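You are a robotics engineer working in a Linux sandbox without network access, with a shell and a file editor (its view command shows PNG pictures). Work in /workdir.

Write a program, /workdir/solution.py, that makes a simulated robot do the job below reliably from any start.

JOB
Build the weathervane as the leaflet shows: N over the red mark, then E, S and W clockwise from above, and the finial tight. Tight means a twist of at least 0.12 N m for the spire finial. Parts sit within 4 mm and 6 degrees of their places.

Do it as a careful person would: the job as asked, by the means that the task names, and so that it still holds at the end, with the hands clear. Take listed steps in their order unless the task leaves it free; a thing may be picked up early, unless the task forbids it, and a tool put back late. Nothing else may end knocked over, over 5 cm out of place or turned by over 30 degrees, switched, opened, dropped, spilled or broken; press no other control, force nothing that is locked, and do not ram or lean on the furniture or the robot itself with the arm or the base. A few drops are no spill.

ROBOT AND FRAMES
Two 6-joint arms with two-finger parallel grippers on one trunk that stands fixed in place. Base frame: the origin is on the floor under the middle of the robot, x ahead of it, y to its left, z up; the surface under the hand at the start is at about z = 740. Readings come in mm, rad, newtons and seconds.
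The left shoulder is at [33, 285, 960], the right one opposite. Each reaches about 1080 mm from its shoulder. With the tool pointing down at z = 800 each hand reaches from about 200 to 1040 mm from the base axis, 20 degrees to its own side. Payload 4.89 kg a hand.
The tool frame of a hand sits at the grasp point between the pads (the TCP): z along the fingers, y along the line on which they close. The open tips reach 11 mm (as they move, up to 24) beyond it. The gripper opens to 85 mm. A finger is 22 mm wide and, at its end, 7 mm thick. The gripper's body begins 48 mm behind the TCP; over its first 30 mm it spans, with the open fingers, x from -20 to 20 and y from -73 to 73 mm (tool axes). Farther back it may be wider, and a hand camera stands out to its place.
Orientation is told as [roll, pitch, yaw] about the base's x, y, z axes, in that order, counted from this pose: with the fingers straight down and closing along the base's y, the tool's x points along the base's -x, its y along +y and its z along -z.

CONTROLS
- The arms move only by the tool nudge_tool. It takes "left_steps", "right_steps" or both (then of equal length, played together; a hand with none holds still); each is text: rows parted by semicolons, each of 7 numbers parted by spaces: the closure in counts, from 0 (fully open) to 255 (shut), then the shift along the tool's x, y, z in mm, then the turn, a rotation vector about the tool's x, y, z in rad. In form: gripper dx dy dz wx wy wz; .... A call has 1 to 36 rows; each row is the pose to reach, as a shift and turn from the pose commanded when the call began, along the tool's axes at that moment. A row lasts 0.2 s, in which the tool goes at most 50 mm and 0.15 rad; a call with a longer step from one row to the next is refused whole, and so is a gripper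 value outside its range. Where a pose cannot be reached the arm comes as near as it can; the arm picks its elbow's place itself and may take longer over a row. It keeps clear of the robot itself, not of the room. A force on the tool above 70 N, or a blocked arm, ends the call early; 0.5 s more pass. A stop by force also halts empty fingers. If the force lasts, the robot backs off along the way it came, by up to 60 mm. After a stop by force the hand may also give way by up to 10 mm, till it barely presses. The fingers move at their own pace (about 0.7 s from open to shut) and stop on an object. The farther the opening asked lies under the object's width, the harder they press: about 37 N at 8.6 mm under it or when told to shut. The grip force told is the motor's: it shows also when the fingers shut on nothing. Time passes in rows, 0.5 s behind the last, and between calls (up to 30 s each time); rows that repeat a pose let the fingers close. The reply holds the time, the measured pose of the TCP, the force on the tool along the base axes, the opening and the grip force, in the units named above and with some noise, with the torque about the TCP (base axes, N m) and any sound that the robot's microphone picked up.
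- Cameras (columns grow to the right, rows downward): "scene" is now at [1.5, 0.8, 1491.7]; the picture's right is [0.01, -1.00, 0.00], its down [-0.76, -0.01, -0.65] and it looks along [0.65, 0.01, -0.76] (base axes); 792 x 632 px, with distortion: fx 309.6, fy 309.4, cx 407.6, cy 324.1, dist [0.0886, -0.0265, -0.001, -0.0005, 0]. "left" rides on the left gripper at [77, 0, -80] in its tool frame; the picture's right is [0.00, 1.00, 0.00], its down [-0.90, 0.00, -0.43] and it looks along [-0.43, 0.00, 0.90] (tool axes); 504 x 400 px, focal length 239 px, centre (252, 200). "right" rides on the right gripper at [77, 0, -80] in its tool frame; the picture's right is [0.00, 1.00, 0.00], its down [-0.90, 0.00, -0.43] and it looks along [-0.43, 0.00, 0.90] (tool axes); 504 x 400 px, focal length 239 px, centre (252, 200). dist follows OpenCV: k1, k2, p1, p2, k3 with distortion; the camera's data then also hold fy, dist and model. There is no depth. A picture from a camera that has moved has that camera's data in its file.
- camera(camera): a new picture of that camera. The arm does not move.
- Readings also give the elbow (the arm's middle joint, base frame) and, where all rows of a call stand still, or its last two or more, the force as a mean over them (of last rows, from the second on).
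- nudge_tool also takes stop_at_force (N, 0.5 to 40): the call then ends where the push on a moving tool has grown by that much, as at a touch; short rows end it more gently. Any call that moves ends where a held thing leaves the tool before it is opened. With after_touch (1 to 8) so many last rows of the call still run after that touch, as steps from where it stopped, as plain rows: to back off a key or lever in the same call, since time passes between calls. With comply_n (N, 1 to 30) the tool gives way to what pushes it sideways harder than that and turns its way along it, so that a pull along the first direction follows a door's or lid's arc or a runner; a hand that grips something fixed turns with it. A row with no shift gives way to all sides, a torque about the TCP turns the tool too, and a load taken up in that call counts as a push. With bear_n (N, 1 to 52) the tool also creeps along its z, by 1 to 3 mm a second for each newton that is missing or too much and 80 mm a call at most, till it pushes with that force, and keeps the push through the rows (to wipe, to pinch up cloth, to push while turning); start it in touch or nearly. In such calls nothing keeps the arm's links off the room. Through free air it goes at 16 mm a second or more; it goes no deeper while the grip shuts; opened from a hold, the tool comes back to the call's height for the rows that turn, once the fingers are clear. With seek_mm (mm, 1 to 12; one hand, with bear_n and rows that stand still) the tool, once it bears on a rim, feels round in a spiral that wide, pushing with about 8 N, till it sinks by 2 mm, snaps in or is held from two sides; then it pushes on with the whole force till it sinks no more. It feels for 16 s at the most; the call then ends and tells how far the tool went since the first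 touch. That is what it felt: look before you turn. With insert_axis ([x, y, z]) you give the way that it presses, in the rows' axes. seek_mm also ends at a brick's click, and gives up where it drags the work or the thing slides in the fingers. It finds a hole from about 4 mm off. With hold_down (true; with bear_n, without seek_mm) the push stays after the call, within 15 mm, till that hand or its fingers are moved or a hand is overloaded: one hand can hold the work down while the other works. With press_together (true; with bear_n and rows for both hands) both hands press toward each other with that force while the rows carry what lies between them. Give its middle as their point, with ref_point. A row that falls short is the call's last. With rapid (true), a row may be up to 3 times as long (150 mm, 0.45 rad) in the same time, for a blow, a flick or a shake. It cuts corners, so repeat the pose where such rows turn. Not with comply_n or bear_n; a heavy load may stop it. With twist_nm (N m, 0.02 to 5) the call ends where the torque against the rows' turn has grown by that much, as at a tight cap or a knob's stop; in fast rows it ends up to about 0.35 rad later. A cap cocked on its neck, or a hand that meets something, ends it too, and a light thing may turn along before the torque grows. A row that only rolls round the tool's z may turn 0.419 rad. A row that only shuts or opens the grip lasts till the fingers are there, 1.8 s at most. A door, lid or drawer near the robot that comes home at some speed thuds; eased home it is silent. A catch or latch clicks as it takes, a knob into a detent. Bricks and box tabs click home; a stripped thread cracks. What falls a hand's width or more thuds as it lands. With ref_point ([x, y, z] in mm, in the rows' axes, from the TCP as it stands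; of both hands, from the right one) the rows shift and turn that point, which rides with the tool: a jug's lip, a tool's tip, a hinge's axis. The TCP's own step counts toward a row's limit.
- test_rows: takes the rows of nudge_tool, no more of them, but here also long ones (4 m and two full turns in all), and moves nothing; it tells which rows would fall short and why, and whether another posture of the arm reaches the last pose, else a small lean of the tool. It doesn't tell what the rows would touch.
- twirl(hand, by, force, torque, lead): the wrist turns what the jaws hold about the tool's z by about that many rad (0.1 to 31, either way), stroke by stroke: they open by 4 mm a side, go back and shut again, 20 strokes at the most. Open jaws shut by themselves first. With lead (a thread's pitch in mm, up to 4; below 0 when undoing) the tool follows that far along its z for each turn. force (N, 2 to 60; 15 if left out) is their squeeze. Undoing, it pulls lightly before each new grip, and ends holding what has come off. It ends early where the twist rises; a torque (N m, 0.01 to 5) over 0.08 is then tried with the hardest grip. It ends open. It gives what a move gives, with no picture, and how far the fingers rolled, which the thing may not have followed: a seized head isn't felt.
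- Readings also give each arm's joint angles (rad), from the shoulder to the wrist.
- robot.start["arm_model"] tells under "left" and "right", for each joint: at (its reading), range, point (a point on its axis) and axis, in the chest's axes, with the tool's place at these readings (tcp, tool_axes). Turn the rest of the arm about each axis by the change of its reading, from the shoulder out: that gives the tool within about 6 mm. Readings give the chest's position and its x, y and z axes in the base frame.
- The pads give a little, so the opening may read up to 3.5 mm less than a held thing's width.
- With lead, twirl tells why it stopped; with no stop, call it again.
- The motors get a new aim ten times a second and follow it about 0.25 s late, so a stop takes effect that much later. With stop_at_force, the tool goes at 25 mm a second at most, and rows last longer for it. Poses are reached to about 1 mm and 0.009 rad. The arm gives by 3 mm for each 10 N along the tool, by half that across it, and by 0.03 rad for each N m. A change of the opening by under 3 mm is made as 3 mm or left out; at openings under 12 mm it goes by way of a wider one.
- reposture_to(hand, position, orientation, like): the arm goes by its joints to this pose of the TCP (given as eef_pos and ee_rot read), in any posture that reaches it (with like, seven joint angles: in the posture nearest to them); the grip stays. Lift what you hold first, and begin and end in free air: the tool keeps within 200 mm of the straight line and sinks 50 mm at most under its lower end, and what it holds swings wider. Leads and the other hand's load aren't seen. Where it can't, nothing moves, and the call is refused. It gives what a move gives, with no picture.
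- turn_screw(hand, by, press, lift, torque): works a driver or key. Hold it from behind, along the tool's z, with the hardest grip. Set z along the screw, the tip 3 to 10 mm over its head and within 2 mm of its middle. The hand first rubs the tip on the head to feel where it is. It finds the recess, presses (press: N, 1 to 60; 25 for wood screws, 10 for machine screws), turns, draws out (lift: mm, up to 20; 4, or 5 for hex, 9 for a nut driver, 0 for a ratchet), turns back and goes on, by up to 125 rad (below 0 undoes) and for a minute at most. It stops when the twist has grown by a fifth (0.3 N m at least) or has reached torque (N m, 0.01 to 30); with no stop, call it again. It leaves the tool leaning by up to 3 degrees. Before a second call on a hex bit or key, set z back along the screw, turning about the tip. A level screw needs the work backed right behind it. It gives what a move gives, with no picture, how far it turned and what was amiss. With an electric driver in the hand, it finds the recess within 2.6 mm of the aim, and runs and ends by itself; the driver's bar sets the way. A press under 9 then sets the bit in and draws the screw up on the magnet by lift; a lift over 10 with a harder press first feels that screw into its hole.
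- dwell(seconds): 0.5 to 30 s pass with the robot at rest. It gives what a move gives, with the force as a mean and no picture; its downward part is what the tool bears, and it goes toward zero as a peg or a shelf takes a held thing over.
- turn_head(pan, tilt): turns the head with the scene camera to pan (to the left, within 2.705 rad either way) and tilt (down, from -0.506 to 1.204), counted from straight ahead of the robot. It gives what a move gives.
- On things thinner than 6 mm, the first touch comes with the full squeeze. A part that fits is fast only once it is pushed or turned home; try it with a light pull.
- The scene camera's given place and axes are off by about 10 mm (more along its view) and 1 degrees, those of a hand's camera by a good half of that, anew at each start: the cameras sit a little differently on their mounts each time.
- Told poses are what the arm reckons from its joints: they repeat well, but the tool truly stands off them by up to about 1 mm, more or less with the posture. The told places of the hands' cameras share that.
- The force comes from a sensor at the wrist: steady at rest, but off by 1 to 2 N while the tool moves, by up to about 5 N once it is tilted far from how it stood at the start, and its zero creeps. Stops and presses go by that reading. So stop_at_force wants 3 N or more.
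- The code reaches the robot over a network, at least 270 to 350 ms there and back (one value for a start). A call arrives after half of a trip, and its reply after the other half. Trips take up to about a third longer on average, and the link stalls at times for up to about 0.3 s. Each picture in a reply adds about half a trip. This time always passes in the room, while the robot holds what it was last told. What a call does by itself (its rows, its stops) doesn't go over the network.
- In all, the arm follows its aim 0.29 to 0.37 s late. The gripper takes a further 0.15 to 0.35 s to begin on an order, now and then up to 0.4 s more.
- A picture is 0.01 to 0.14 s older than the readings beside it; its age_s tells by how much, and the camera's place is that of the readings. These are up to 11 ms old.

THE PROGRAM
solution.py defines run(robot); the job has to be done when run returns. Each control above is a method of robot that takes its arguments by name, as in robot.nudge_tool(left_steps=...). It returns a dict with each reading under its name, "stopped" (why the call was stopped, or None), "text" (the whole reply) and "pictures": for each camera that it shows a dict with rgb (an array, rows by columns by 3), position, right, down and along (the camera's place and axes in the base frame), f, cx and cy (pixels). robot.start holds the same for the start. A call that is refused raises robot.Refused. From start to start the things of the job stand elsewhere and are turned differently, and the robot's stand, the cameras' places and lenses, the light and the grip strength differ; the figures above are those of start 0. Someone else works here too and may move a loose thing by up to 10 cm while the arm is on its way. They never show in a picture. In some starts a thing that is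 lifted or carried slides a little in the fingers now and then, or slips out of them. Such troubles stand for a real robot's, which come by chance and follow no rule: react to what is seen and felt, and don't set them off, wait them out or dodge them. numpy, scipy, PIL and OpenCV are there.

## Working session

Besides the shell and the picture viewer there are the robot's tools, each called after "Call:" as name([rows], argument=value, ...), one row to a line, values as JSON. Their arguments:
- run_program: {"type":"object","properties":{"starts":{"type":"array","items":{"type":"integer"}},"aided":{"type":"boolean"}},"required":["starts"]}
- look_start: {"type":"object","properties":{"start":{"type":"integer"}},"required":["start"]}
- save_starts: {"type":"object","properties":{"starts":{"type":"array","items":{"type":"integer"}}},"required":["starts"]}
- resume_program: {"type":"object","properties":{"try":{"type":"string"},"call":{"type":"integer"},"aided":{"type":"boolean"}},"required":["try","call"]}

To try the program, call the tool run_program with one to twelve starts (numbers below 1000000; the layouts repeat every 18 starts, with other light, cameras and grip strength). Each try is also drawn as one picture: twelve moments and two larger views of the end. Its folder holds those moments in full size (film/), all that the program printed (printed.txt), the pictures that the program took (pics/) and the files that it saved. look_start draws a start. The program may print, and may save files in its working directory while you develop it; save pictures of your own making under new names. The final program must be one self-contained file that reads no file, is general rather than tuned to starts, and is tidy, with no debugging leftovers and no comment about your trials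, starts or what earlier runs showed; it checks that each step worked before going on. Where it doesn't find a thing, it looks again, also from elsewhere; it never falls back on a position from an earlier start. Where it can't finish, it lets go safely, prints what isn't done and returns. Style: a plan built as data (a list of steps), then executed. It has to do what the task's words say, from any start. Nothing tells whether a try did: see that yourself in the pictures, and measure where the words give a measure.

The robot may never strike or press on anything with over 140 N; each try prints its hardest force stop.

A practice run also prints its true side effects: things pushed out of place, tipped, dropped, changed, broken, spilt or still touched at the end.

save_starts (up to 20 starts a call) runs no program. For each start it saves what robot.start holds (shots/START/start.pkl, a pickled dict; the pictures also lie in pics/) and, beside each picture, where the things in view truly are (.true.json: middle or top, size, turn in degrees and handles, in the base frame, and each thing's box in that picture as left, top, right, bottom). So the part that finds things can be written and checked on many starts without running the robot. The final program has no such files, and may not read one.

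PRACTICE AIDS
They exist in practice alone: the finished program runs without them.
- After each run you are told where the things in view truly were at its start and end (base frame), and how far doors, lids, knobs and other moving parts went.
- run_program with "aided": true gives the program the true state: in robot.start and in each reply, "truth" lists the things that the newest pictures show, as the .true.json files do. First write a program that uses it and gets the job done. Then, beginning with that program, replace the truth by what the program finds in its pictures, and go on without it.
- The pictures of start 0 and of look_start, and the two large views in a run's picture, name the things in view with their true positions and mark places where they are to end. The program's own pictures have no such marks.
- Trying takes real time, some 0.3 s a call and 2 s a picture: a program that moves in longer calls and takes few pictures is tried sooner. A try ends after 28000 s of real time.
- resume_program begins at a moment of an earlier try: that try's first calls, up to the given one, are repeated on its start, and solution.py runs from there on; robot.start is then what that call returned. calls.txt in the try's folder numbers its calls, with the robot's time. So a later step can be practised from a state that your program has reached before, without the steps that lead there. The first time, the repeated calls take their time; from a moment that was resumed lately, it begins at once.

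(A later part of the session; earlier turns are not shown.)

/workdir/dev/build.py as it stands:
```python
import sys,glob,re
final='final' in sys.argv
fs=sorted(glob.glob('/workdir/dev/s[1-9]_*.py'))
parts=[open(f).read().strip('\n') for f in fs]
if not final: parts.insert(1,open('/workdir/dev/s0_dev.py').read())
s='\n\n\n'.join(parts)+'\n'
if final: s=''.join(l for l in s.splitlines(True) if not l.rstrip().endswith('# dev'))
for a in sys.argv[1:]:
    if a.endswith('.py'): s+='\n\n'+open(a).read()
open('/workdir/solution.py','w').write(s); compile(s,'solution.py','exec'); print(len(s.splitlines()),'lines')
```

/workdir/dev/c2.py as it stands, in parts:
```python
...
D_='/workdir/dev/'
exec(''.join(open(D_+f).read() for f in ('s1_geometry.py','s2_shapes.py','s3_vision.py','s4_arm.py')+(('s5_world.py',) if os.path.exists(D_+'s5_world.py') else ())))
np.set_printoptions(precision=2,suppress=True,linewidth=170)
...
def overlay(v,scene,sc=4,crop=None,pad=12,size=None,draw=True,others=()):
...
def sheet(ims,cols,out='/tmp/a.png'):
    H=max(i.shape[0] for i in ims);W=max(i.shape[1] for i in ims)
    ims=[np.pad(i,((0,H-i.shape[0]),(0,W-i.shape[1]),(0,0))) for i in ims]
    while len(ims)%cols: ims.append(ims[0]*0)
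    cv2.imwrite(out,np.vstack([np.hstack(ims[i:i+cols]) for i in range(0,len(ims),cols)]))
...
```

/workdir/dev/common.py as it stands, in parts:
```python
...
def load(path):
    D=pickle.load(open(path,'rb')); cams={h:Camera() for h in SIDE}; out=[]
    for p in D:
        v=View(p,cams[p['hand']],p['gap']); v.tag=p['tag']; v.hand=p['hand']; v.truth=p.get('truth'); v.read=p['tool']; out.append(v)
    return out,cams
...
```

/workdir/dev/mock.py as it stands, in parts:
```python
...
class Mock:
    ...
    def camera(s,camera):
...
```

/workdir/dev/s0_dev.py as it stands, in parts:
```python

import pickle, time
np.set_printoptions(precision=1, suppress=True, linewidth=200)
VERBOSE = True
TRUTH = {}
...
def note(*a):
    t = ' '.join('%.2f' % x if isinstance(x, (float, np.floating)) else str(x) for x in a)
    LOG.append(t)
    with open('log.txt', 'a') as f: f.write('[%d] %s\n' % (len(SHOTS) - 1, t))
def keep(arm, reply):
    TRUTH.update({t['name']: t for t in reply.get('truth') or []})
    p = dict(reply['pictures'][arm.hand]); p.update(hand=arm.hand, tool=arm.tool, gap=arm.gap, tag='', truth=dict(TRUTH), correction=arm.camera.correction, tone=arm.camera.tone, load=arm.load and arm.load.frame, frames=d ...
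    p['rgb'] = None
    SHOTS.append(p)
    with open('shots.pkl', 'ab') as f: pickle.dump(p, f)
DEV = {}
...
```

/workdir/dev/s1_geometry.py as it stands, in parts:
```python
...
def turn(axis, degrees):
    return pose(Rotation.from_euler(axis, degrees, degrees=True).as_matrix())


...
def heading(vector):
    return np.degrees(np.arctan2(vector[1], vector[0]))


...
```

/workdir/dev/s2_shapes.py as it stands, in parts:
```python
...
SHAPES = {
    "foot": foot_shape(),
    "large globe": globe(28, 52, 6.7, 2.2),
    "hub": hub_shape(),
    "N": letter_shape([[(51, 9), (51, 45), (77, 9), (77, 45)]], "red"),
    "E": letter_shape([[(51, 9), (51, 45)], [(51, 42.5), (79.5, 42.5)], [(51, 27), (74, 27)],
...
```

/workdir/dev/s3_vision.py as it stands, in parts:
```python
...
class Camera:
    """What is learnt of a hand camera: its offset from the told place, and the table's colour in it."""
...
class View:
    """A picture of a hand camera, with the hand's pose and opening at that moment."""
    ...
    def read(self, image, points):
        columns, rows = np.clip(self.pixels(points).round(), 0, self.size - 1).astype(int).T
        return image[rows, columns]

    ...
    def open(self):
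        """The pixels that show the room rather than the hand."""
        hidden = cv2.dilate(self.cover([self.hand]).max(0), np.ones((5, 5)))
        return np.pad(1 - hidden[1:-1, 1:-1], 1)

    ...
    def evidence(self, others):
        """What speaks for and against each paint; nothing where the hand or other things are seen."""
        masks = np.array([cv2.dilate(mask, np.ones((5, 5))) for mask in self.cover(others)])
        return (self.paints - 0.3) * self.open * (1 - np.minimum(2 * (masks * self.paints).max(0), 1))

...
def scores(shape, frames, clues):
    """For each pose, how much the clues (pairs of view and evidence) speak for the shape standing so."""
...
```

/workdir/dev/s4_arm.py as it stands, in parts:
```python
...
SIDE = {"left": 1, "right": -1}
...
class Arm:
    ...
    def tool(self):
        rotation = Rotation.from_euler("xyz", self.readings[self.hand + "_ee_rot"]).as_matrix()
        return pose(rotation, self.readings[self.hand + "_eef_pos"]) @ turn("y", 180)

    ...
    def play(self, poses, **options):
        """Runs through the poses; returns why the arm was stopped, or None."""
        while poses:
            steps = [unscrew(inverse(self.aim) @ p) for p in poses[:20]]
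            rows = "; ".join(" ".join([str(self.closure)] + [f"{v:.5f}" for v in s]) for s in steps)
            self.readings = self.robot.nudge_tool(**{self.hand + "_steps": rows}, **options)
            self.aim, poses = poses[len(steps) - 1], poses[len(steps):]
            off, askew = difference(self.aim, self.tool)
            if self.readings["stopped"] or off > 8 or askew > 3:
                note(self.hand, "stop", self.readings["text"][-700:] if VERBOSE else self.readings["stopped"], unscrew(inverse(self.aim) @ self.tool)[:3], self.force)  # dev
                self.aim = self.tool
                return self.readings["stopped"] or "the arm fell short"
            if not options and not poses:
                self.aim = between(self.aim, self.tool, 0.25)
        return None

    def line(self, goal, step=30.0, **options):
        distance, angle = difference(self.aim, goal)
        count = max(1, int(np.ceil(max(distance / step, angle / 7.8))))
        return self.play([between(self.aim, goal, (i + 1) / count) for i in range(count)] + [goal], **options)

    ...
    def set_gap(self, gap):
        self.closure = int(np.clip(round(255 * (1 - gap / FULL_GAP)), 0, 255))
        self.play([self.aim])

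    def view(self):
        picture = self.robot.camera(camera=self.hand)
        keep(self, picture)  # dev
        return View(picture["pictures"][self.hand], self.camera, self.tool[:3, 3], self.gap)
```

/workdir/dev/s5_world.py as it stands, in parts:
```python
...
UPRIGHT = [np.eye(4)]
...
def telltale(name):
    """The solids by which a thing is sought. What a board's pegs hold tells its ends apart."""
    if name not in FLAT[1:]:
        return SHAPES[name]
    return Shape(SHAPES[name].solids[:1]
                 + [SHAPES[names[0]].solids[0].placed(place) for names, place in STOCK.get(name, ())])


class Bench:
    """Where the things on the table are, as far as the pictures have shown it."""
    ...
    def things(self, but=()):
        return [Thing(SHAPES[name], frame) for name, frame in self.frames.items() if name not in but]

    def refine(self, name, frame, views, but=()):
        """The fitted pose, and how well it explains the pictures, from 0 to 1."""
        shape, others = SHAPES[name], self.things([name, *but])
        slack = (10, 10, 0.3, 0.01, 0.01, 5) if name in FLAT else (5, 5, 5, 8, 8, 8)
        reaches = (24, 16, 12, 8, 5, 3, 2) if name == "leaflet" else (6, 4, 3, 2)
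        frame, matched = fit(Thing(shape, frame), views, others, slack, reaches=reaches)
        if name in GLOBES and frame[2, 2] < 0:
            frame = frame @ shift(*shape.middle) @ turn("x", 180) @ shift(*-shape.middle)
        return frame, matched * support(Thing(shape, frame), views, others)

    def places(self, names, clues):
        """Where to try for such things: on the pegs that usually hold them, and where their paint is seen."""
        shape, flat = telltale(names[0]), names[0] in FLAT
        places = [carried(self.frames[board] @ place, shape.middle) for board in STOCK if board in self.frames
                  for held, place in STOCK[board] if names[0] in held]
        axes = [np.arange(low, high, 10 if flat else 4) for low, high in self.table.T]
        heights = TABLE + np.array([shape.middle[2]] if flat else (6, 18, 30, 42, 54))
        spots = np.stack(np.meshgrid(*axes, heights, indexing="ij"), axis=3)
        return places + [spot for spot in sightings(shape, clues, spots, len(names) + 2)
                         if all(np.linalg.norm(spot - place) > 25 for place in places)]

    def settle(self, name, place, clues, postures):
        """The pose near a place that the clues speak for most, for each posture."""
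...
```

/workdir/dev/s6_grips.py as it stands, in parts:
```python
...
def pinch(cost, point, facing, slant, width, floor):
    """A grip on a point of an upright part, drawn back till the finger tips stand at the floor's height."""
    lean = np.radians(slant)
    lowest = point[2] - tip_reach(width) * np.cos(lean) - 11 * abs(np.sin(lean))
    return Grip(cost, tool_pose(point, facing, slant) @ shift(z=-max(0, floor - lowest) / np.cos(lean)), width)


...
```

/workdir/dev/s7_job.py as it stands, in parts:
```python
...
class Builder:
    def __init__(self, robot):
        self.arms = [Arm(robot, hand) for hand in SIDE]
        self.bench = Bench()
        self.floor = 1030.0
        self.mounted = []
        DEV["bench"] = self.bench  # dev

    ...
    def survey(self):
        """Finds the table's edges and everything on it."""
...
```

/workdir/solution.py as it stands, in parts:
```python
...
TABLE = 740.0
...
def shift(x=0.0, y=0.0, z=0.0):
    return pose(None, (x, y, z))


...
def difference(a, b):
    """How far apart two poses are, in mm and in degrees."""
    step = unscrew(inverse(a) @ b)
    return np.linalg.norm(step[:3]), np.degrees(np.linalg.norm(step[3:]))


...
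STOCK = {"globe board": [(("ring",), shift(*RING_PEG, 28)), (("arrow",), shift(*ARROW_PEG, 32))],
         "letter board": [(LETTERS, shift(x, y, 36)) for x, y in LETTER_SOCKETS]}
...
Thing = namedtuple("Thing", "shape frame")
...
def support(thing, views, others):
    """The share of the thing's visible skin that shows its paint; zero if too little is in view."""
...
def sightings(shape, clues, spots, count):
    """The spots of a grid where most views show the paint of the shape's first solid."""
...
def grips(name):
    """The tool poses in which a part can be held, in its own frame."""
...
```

View /workdir/runs/011_start5/film.png

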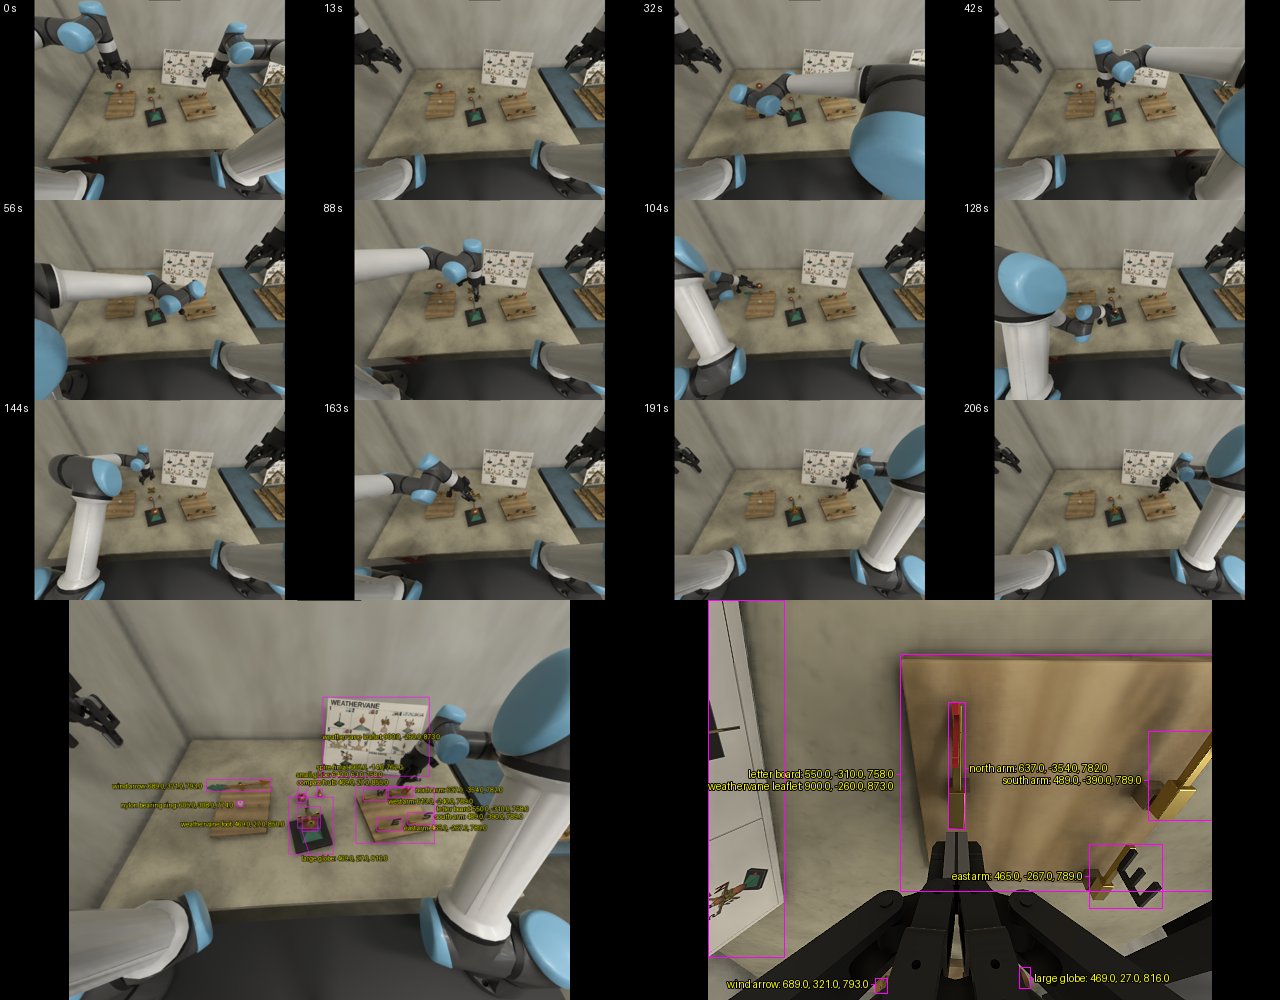

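```bash
cd /workdir/dev; cat >> c2.py <<'E'
import glob,json
def shots(r):
    r=glob.glob(f'/workdir/runs/{r}*')[0]; S=[];f=open(r+'/shots.pkl','rb')
    try:
        while 1: S.append(pickle.load(f))
    except EOFError: pass
    ps=[p for p in sorted(glob.glob(r+'/pics/*.png'),key=lambda p:int(os.path.basename(p).split('_')[0])) if not os.path.basename(p).startswith('000_') and 'scene' not in p]
    assert len(ps)==len(S),(len(ps),len(S))
    last={p['hand']:p for p in S}; cams={h:Camera() for h in SIDE}
    for h in last: cams[h].correction=last[h]['correction']; cams[h].tone=last[h]['tone']
    class L:
        def __len__(s): return len(S)
        def __getitem__(s,i):
            if isinstance(i,slice): return [s[k] for k in range(*i.indices(len(S)))]
            p=dict(S[i],rgb=cv2.imread(ps[i])[:,:,::-1]); v=View(p,cams[p['hand']],p['tool'][:3,3],p['gap']); v.p=p; v.frames=p['frames']; v.name=os.path.basename(ps[i]); return v
    return L()
def full(v,extra=(),sc=1,crop=(0,0,504,400)): return overlay(v,[(SHAPES[n],f) for n,f in v.frames.items()]+list(extra),sc,crop)
E
tail -12 ../runs/011_start5/calls.txt; cat > /tmp/t4.py <<'E'
exec(open('/workdir/dev/c2.py').read())
V=shots('011'); 
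sheet([full(V[i]) for i in (0,1,2,22,28,29,30,31,32)],3)
B=Bench(); B.table=np.array([[250,-660],[1070,656.]]); B.frames={k:V[18].frames[k] for k in ('foot','leaflet')}
vs=V[:6]+V[6:18:3]; clues=[(v,v.evidence(B.things())) for v in vs]
for pl in B.places(['globe board'],clues):
    f=B.settle('globe board',pl,clues,UPRIGHT)[0]; g,m=B.refine('globe board',f,vs); print(pl,g[:3,3],heading(g[:3,0]),m,scores(telltale('globe board'),np.array([f,g,g@turn('z',180)]),clues))
E
python /tmp/t4.py
```

```text
84 181.8 s nudge_tool
85 184.7 s nudge_tool
86 185.0 s camera
87 188.9 s nudge_tool
88 189.2 s camera
89 191.4 s nudge_tool
90 196.4 s nudge_tool
91 198.7 s nudge_tool
92 199.0 s camera
93 202.5 s nudge_tool
94 204.0 s nudge_tool
95 205.6 s nudge_tool
[590. 300. 749.] [595.14 300.7  740.07] -87.70905559755599 0.7704707524828873 [631.6  622.85 513.04]
[ 560. -290.  749.] [ 555.68 -302.42  740.05] -168.99948007388917 0.3764453658267418 [407.61 398.57 391.08]
[710. 410. 749.] [595.14 300.69 740.06] 92.29821130142197 0.8076350177652929 [483.5  513.05 622.75]
```

View /tmp/a.png

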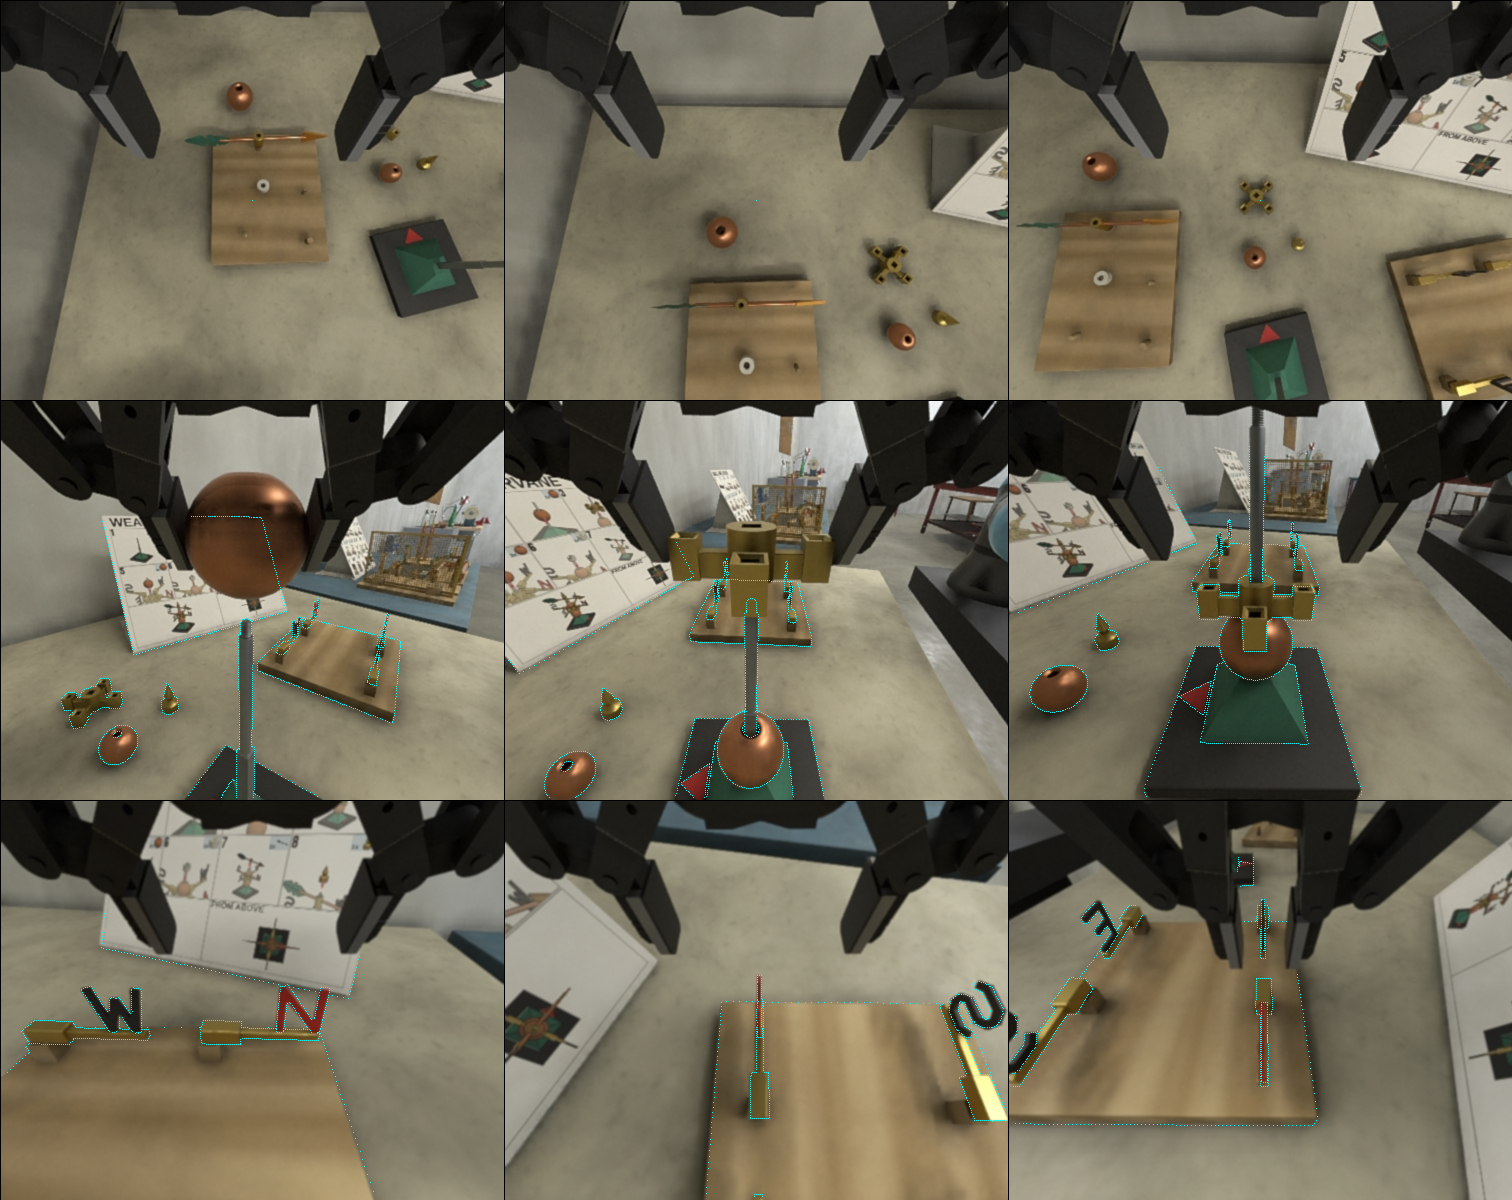

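```bash
cd /workdir/dev; python - <<'E'
s=open('s5_world.py').read()
s=s.replace("matched * support(Thing(shape, frame), views, others)","matched * support(Thing(telltale(name), frame), views, self.things([name, *but, *STOCK]))")
s=s.replace("sightings(shape, clues, spots, len(names) + 2)","sightings(shape, clues, spots, 3 if flat else 8)")
open('s5_world.py','w').write(s)
s=open('s0_dev.py').read()
s=s.replace("frames=dict(DEV['bench'].frames) if 'bench' in DEV else {})","frames=dict(DEV['builder'].bench.frames), table=DEV['builder'].bench.table, mounted=list(DEV['builder'].mounted))").replace('VERBOSE = True','VERBOSE = False')
open('s0_dev.py','w').write(s)
s=open('s7_job.py').read()
s=s.replace('DEV["bench"] = self.bench','DEV["builder"] = self')
open('s7_job.py','w').write(s)
s=open('s4_arm.py').read()
s=s.replace('self.readings["text"][-700:] if VERBOSE else self.readings["stopped"]','re.sub("; the commanded.*|stopped in | .(left|right) hand.|on the tool changed.*", "", self.readings["stopped"] or "")')
open('s4_arm.py','w').write(s)
E
sed -i 's/^import pickle, time/import pickle, time, re, base64/' s0_dev.py
cat > res.py <<'E'
"""python res.py RUN CALL [extra.py]: builds solution.py so that it resumes after a camera call of that run"""
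import sys,glob,pickle,base64,subprocess
r=glob.glob(f'/workdir/runs/{sys.argv[1]}*')[0]; call=int(sys.argv[2]); S=[]; f=open(r+'/shots.pkl','rb')
try:
    while 1: S.append(pickle.load(f))
except EOFError: pass
n=sum(1 for l in open(r+'/calls.txt') if 'camera' in l and int(l.split()[0])<=call)
allc=sum(1 for l in open(r+'/calls.txt') if 'camera' in l); n-=allc-len(S)
last={p['hand']:p for p in S}; p=S[min(n,len(S)-1)] if len(sys.argv)>4 else S[n-1]
st=dict(frames=p['frames'],table=p.get('table',[[250,-660],[1070,656.]]),mounted=p.get('mounted',[]),cams={h:(last[h]['correction'],last[h]['tone']) for h in last},load=p['load'],hand=p['hand'])
open('/tmp/state.py','w').write(f'''STATE=pickle.loads(base64.b64decode({base64.b64encode(pickle.dumps(st))!r}))
def restore(self):
    self.bench.frames=dict(STATE['frames']); self.bench.table=np.array(STATE['table']); self.mounted=list(STATE['mounted']); self.floor=TABLE
    for a in self.arms:
        if a.hand in STATE['cams']: a.camera.correction,a.camera.tone=STATE['cams'][a.hand]
        a.closure=255 if a.readings[a.hand+'_grip_force']>5 else int(np.clip(round(255*(1-a.gap/85)),0,255))
Builder.survey=restore
''')
print(r,'shot',n-1,st['mounted']); subprocess.run(['python','/workdir/dev/build.py','/tmp/state.py']+sys.argv[3:4])
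E
cat > /tmp/x1.py <<'E'
def run(robot):
    b=Builder(robot); b.survey(); arm=b.arms[1]; f=b.bench.frames['N']
    g=[g for g in grips('N') if g.cost==5 and difference(f@g.tool@shift(z=-55),arm.tool)[1]<5][0]
    arm.line(f@g.tool,stop_at_force=8); arm.view(); arm.set_gap(0); arm.view(); note(arm.gap,arm.readings['right_grip_force'])
    for k in range(9):
        s=arm.line(shift(z=5)@arm.aim); arm.view(); note(k,arm.gap,arm.force,TRUTH['north arm']['centre'],TRUTH['north arm']['tilt'])
        if s: break
E
python res.py 011 92 /tmp/x1.py
```

```text
1312 lines
/workdir/runs/011_start5 shot 32 []
```

Call:
resume_program(try="011_start5", call=92, aided=true)

```text
start 5: the program ran to its end; ended at 212 s after 12 calls; force stops 0; side effects: none; picture: runs/012_start5/film.png
truly, at the start (base frame, mm): weathervane foot middle [469.0, 27.0, 850.0], turned 13.0 degrees; large globe middle [802.0, 355.0, 766.0], turned 96.0 degrees; compass hub middle [750.0, 62.0, 753.0], turned 136.0 degrees; small globe middle [640.0, 63.0, 758.0], turned -95.0 degrees; nylon bearing ring middle [605.0, 308.0, 774.0], turned -88.0 degrees; wind arrow middle [689.0, 322.0, 793.0], turned -88.0 degrees; north arm middle [636.0, -362.0, 789.0], turned -79.0 degrees; east arm middle [465.0, -267.0, 789.0], turned -79.0 degrees; south arm middle [489.0, -390.0, 789.0], turned -79.0 degrees; west arm middle [613.0, -240.0, 789.0], turned -79.0 degrees; spire finial middle [665.0, -14.0, 762.0], turned 160.0 degrees; letter board middle [550.0, -310.0, 758.0], turned -79.0 degrees; globe board middle [595.0, 300.0, 766.0], turned -88.0 degrees; weathervane leaflet middle [900.0, -260.0, 873.0], turned -102.0 degrees
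truly, at the end (base frame, mm): weathervane foot middle [469.0, 27.0, 850.0], turned 13.0 degrees; large globe middle [469.0, 27.0, 816.0], turned 92.0 degrees; compass hub middle [469.0, 27.0, 855.0], turned 103.0 degrees; small globe middle [640.0, 63.0, 758.0], turned -95.0 degrees; nylon bearing ring middle [605.0, 308.0, 774.0], turned -88.0 degrees; wind arrow middle [689.0, 321.0, 793.0], turned -84.0 degrees; north arm middle [634.0, -354.0, 782.0], turned -79.0 degrees; east arm middle [465.0, -267.0, 789.0], turned -79.0 degrees; south arm middle [489.0, -390.0, 789.0], turned -79.0 degrees; west arm middle [613.0, -240.0, 789.0], turned -79.0 degrees; spire finial middle [665.0, -14.0, 762.0], turned 160.0 degrees; letter board middle [550.0, -310.0, 758.0], turned -79.0 degrees; weathervane leaflet middle [900.0, -260.0, 873.0], turned -102.0 degrees
```

```bash
cd /workdir/runs; d=$(ls -d * | tail -1); cut -c1-300 $d/log.txt; ls $d/pics | head; head -3 $d/calls.txt
```

```text
[1] 11.90 20.70
[2] 0 11.90 [ 0.3  0.9 -0.7] [637.0, -361.0, 794.0] 2
[3] 1 11.90 [ 1.   1.  -1.1] [637.0, -361.0, 799.0] 2
[4] 2 11.90 [ 1.1  0.6 -0.8] [637.0, -361.0, 804.0] 2
[4] right stop row 2: the held thing left the tool [ 0.   0.  -0.1] [1.3 1.7 0.2]
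[5] 3 0.00 [1.3 1.7 0.2] [634.0, -354.0, 782.0] 20
117_right.json
117_right.png
120_right.json
120_right.png
122_right.json
122_right.png
124_right.json
124_right.png
126_right.json
126_right.png
1 2.2 s nudge_tool
2 3.9 s nudge_tool
3 4.2 s camera
```

```bash
cd /workdir/dev; cat > /tmp/t4.py <<'E'
exec(open('/workdir/dev/c2.py').read())
V=shots('012'); 
sheet([overlay(V[i],[],2,(130,40,380,330)) for i in range(6)],3)
E
python /tmp/t4.py
```

```text
Traceback (most recent call last):
  File "/tmp/t4.py", line 2, in <module>
    V=shots('012');
  File "<string>", line 41, in shots
AssertionError: (7, 6)
```

View /tmp/a.png

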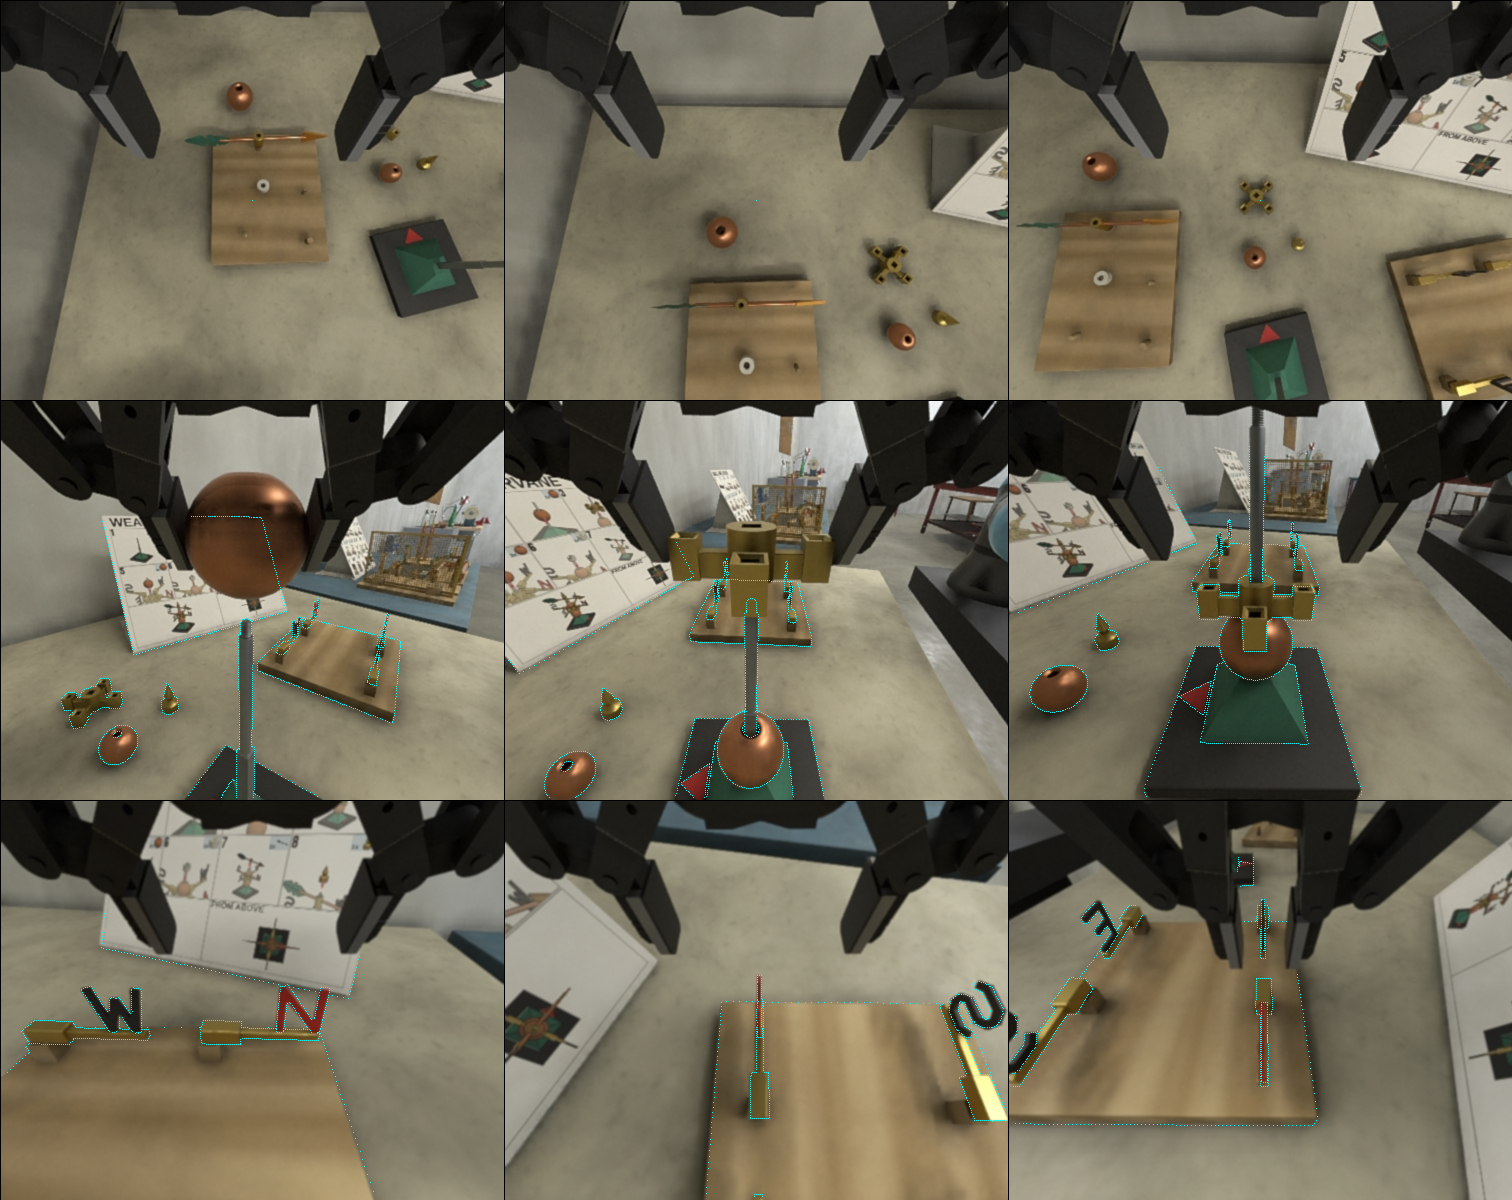

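```bash
cd /workdir/dev; sed -i 's/    assert len(ps)==len(S),(len(ps),len(S))/    ps=ps[len(ps)-len(S):]/' c2.py; python /tmp/t4.py
```

```text
(no output)
```

View /tmp/a.png

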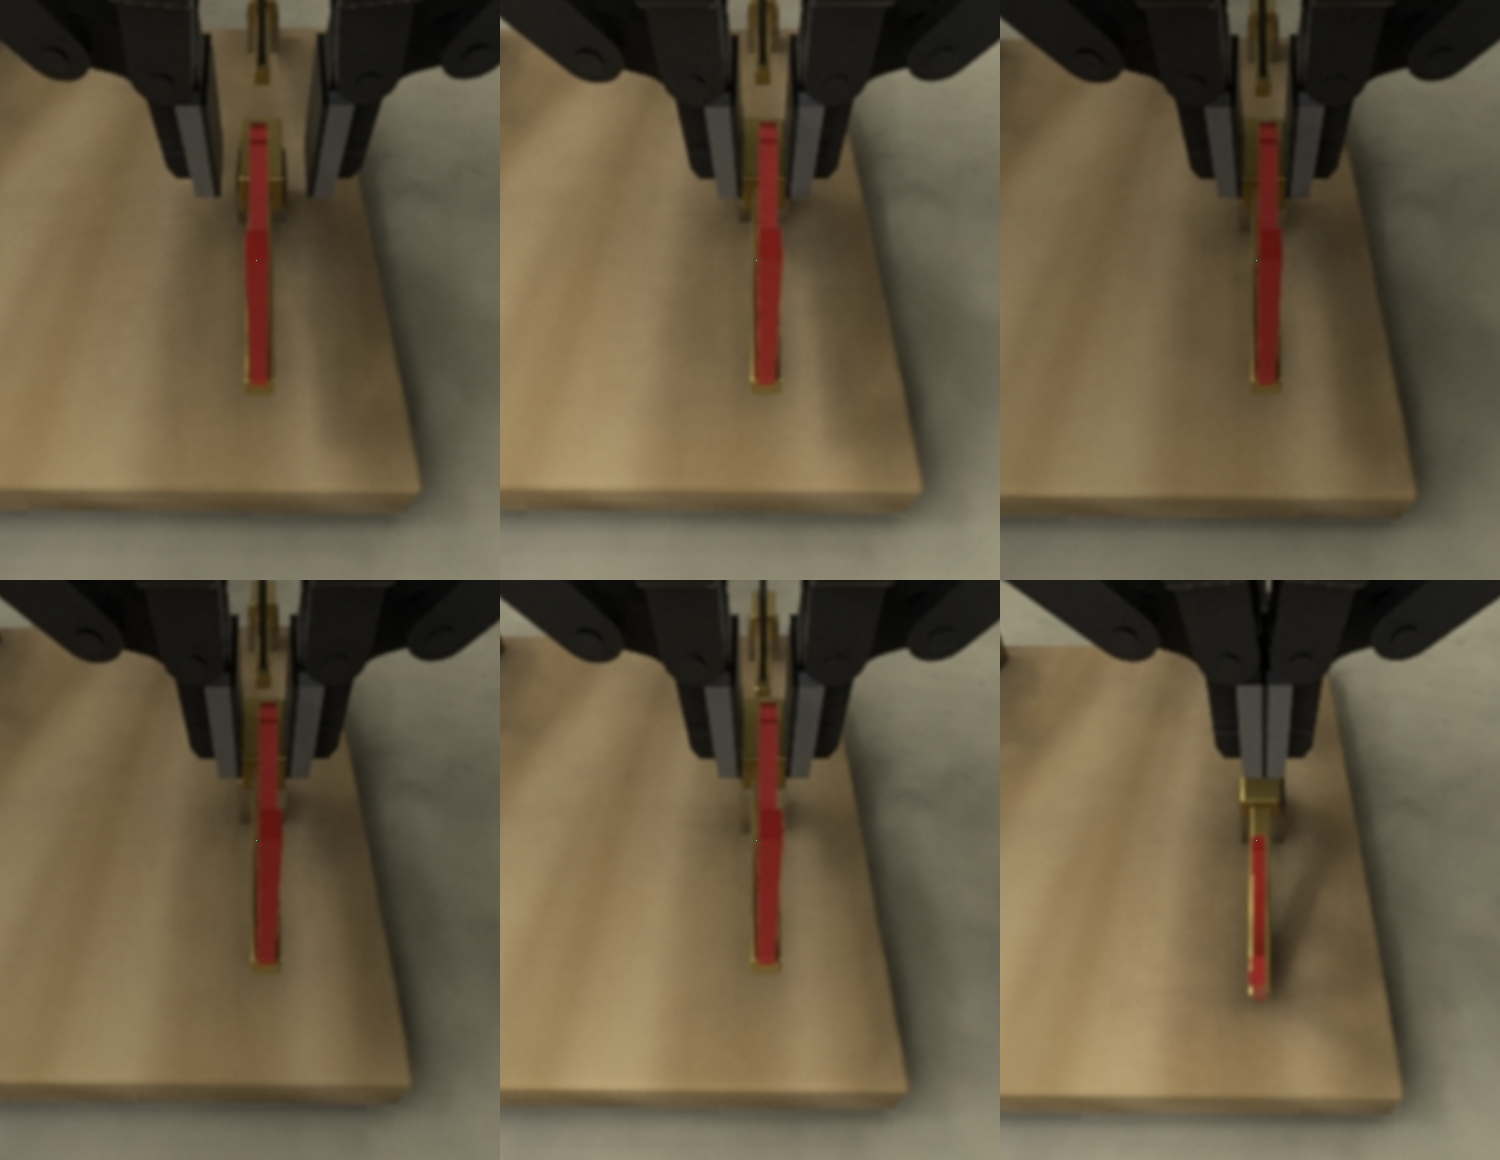

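```bash
cd /workdir/dev; cat > /tmp/x1.py <<'E'
def run(robot):
    b=Builder(robot); b.survey(); arm=b.arms[1]; f=b.bench.frames['N']
    g=pinch(0,(21,0,6),180,0,12,-11)
    arm.line(f@g.tool@shift(z=-50)); arm.line(f@g.tool,stop_at_force=8); arm.view(); arm.set_gap(0); arm.view(); note(arm.gap,arm.readings['right_grip_force'])
    for k in range(10):
        s=arm.line(shift(z=5 if k<6 else 30)@arm.aim); arm.view(); note(k,arm.gap,arm.readings['right_grip_force'],arm.force,TRUTH['north arm']['centre']-arm.tool[:3,3],TRUTH['north arm']['tilt'])
        if s: break
E
python res.py 011 92 /tmp/x1.py
```

```text
1312 lines
/workdir/runs/011_start5 shot 32 []
```

Call:
resume_program(try="011_start5", call=92, aided=true)

```text
start 5: the program ran to its end; ended at 225 s after 25 calls; force stops 0; side effects: wv north is still touched; picture: runs/013_start5/film.png
truly, at the start (base frame, mm): weathervane foot middle [469.0, 27.0, 850.0], turned 13.0 degrees; large globe middle [802.0, 355.0, 766.0], turned 96.0 degrees; compass hub middle [750.0, 62.0, 753.0], turned 136.0 degrees; small globe middle [640.0, 63.0, 758.0], turned -95.0 degrees; nylon bearing ring middle [605.0, 308.0, 774.0], turned -88.0 degrees; wind arrow middle [689.0, 322.0, 793.0], turned -88.0 degrees; north arm middle [636.0, -362.0, 789.0], turned -79.0 degrees; east arm middle [465.0, -267.0, 789.0], turned -79.0 degrees; south arm middle [489.0, -390.0, 789.0], turned -79.0 degrees; west arm middle [613.0, -240.0, 789.0], turned -79.0 degrees; spire finial middle [665.0, -14.0, 762.0], turned 160.0 degrees; letter board middle [550.0, -310.0, 758.0], turned -79.0 degrees; globe board middle [595.0, 300.0, 766.0], turned -88.0 degrees; weathervane leaflet middle [900.0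, -260.0, 873.0], turned -102.0 degrees
truly, at the end (base frame, mm): weathervane foot middle [469.0, 27.0, 850.0], turned 13.0 degrees; large globe middle [469.0, 27.0, 816.0], turned 92.0 degrees; compass hub middle [469.0, 27.0, 855.0], turned 103.0 degrees; small globe middle [640.0, 63.0, 758.0], turned -95.0 degrees; nylon bearing ring middle [605.0, 308.0, 774.0], turned -88.0 degrees; wind arrow middle [689.0, 321.0, 793.0], turned -84.0 degrees; north arm middle [637.0, -362.0, 939.0], turned -79.0 degrees; east arm middle [465.0, -267.0, 789.0], turned -79.0 degrees; south arm middle [489.0, -390.0, 789.0], turned -79.0 degrees; west arm middle [613.0, -240.0, 789.0], turned -79.0 degrees; spire finial middle [665.0, -14.0, 762.0], turned 160.0 degrees; letter board middle [550.0, -310.0, 758.0], turned -79.0 degrees; weathervane leaflet middle [900.0, -260.0, 873.0], turned -102.0 degrees
```

```bash
cd /workdir/runs; d=$(ls -d * | tail -1); cut -c1-300 $d/log.txt
```

```text
[1] 11.60 20.60
[2] 0 11.60 20.70 [-1.6  0.5 -1. ] [  3.  -17.   -0.8] 2
[3] 1 11.60 21.00 [-0.2 -0.1 -1.1] [  2.9 -17.   -0.9] 2
[4] 2 11.60 21.00 [ 0.9  0.2 -1.3] [  3.1 -17.2  -0.8] 2
[5] 3 11.60 20.80 [ 0.5  0.8 -1.4] [  2.9 -17.   -0.8] 2
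[6] 4 11.60 21.40 [ 0.5  0.2 -1.6] [  3.  -17.2  -0.2] 2
[7] 5 11.60 20.80 [ 1.   0.7 -1.3] [  3.1 -17.   -0.2] 2
[8] 6 11.60 21.10 [ 0.6  0.7 -1.2] [  2.8 -17.1  -0.1] 2
[9] 7 11.60 20.90 [ 1.2  0.3 -0.8] [  3.  -17.2  -0.8] 2
[10] 8 11.60 21.00 [-0.1  0.6 -1. ] [  3.  -17.   -0.3] 2
[11] 9 11.60 20.60 [ 0.2 -0.2 -1.5] [  2.7 -17.4  -0.5] 2
```

```bash
cd /workdir && ls dev runs && wc -l dev/s*.py
```

```text
dev:
build.py
c2.py
cal.pkl
common.py
e1.py
e2.py
e3.py
e4.py
mock.py
old_vision.py
res.py
s0_dev.py
s1_geometry.py
s2_shapes.py
s3_vision.py
s4_arm.py
s5_world.py
s6_grips.py
s7_job.py
show.py
xlib.py

runs:
002_start5
003_start5
004_start5
005_start0
005_start6
006_start6
007_start6
008_start19
008_start20
008_start25
008_start27
008_start30
008_start31
008_start34
008_start35
009_start5
010_start5
011_start5
012_start5
013_start5
   25 dev/s0_dev.py
   98 dev/s1_geometry.py
  222 dev/s2_shapes.py
  281 dev/s3_vision.py
  243 dev/s4_arm.py
  107 dev/s5_world.py
   50 dev/s6_grips.py
  261 dev/s7_job.py
   19 dev/show.py
 1306 total
```

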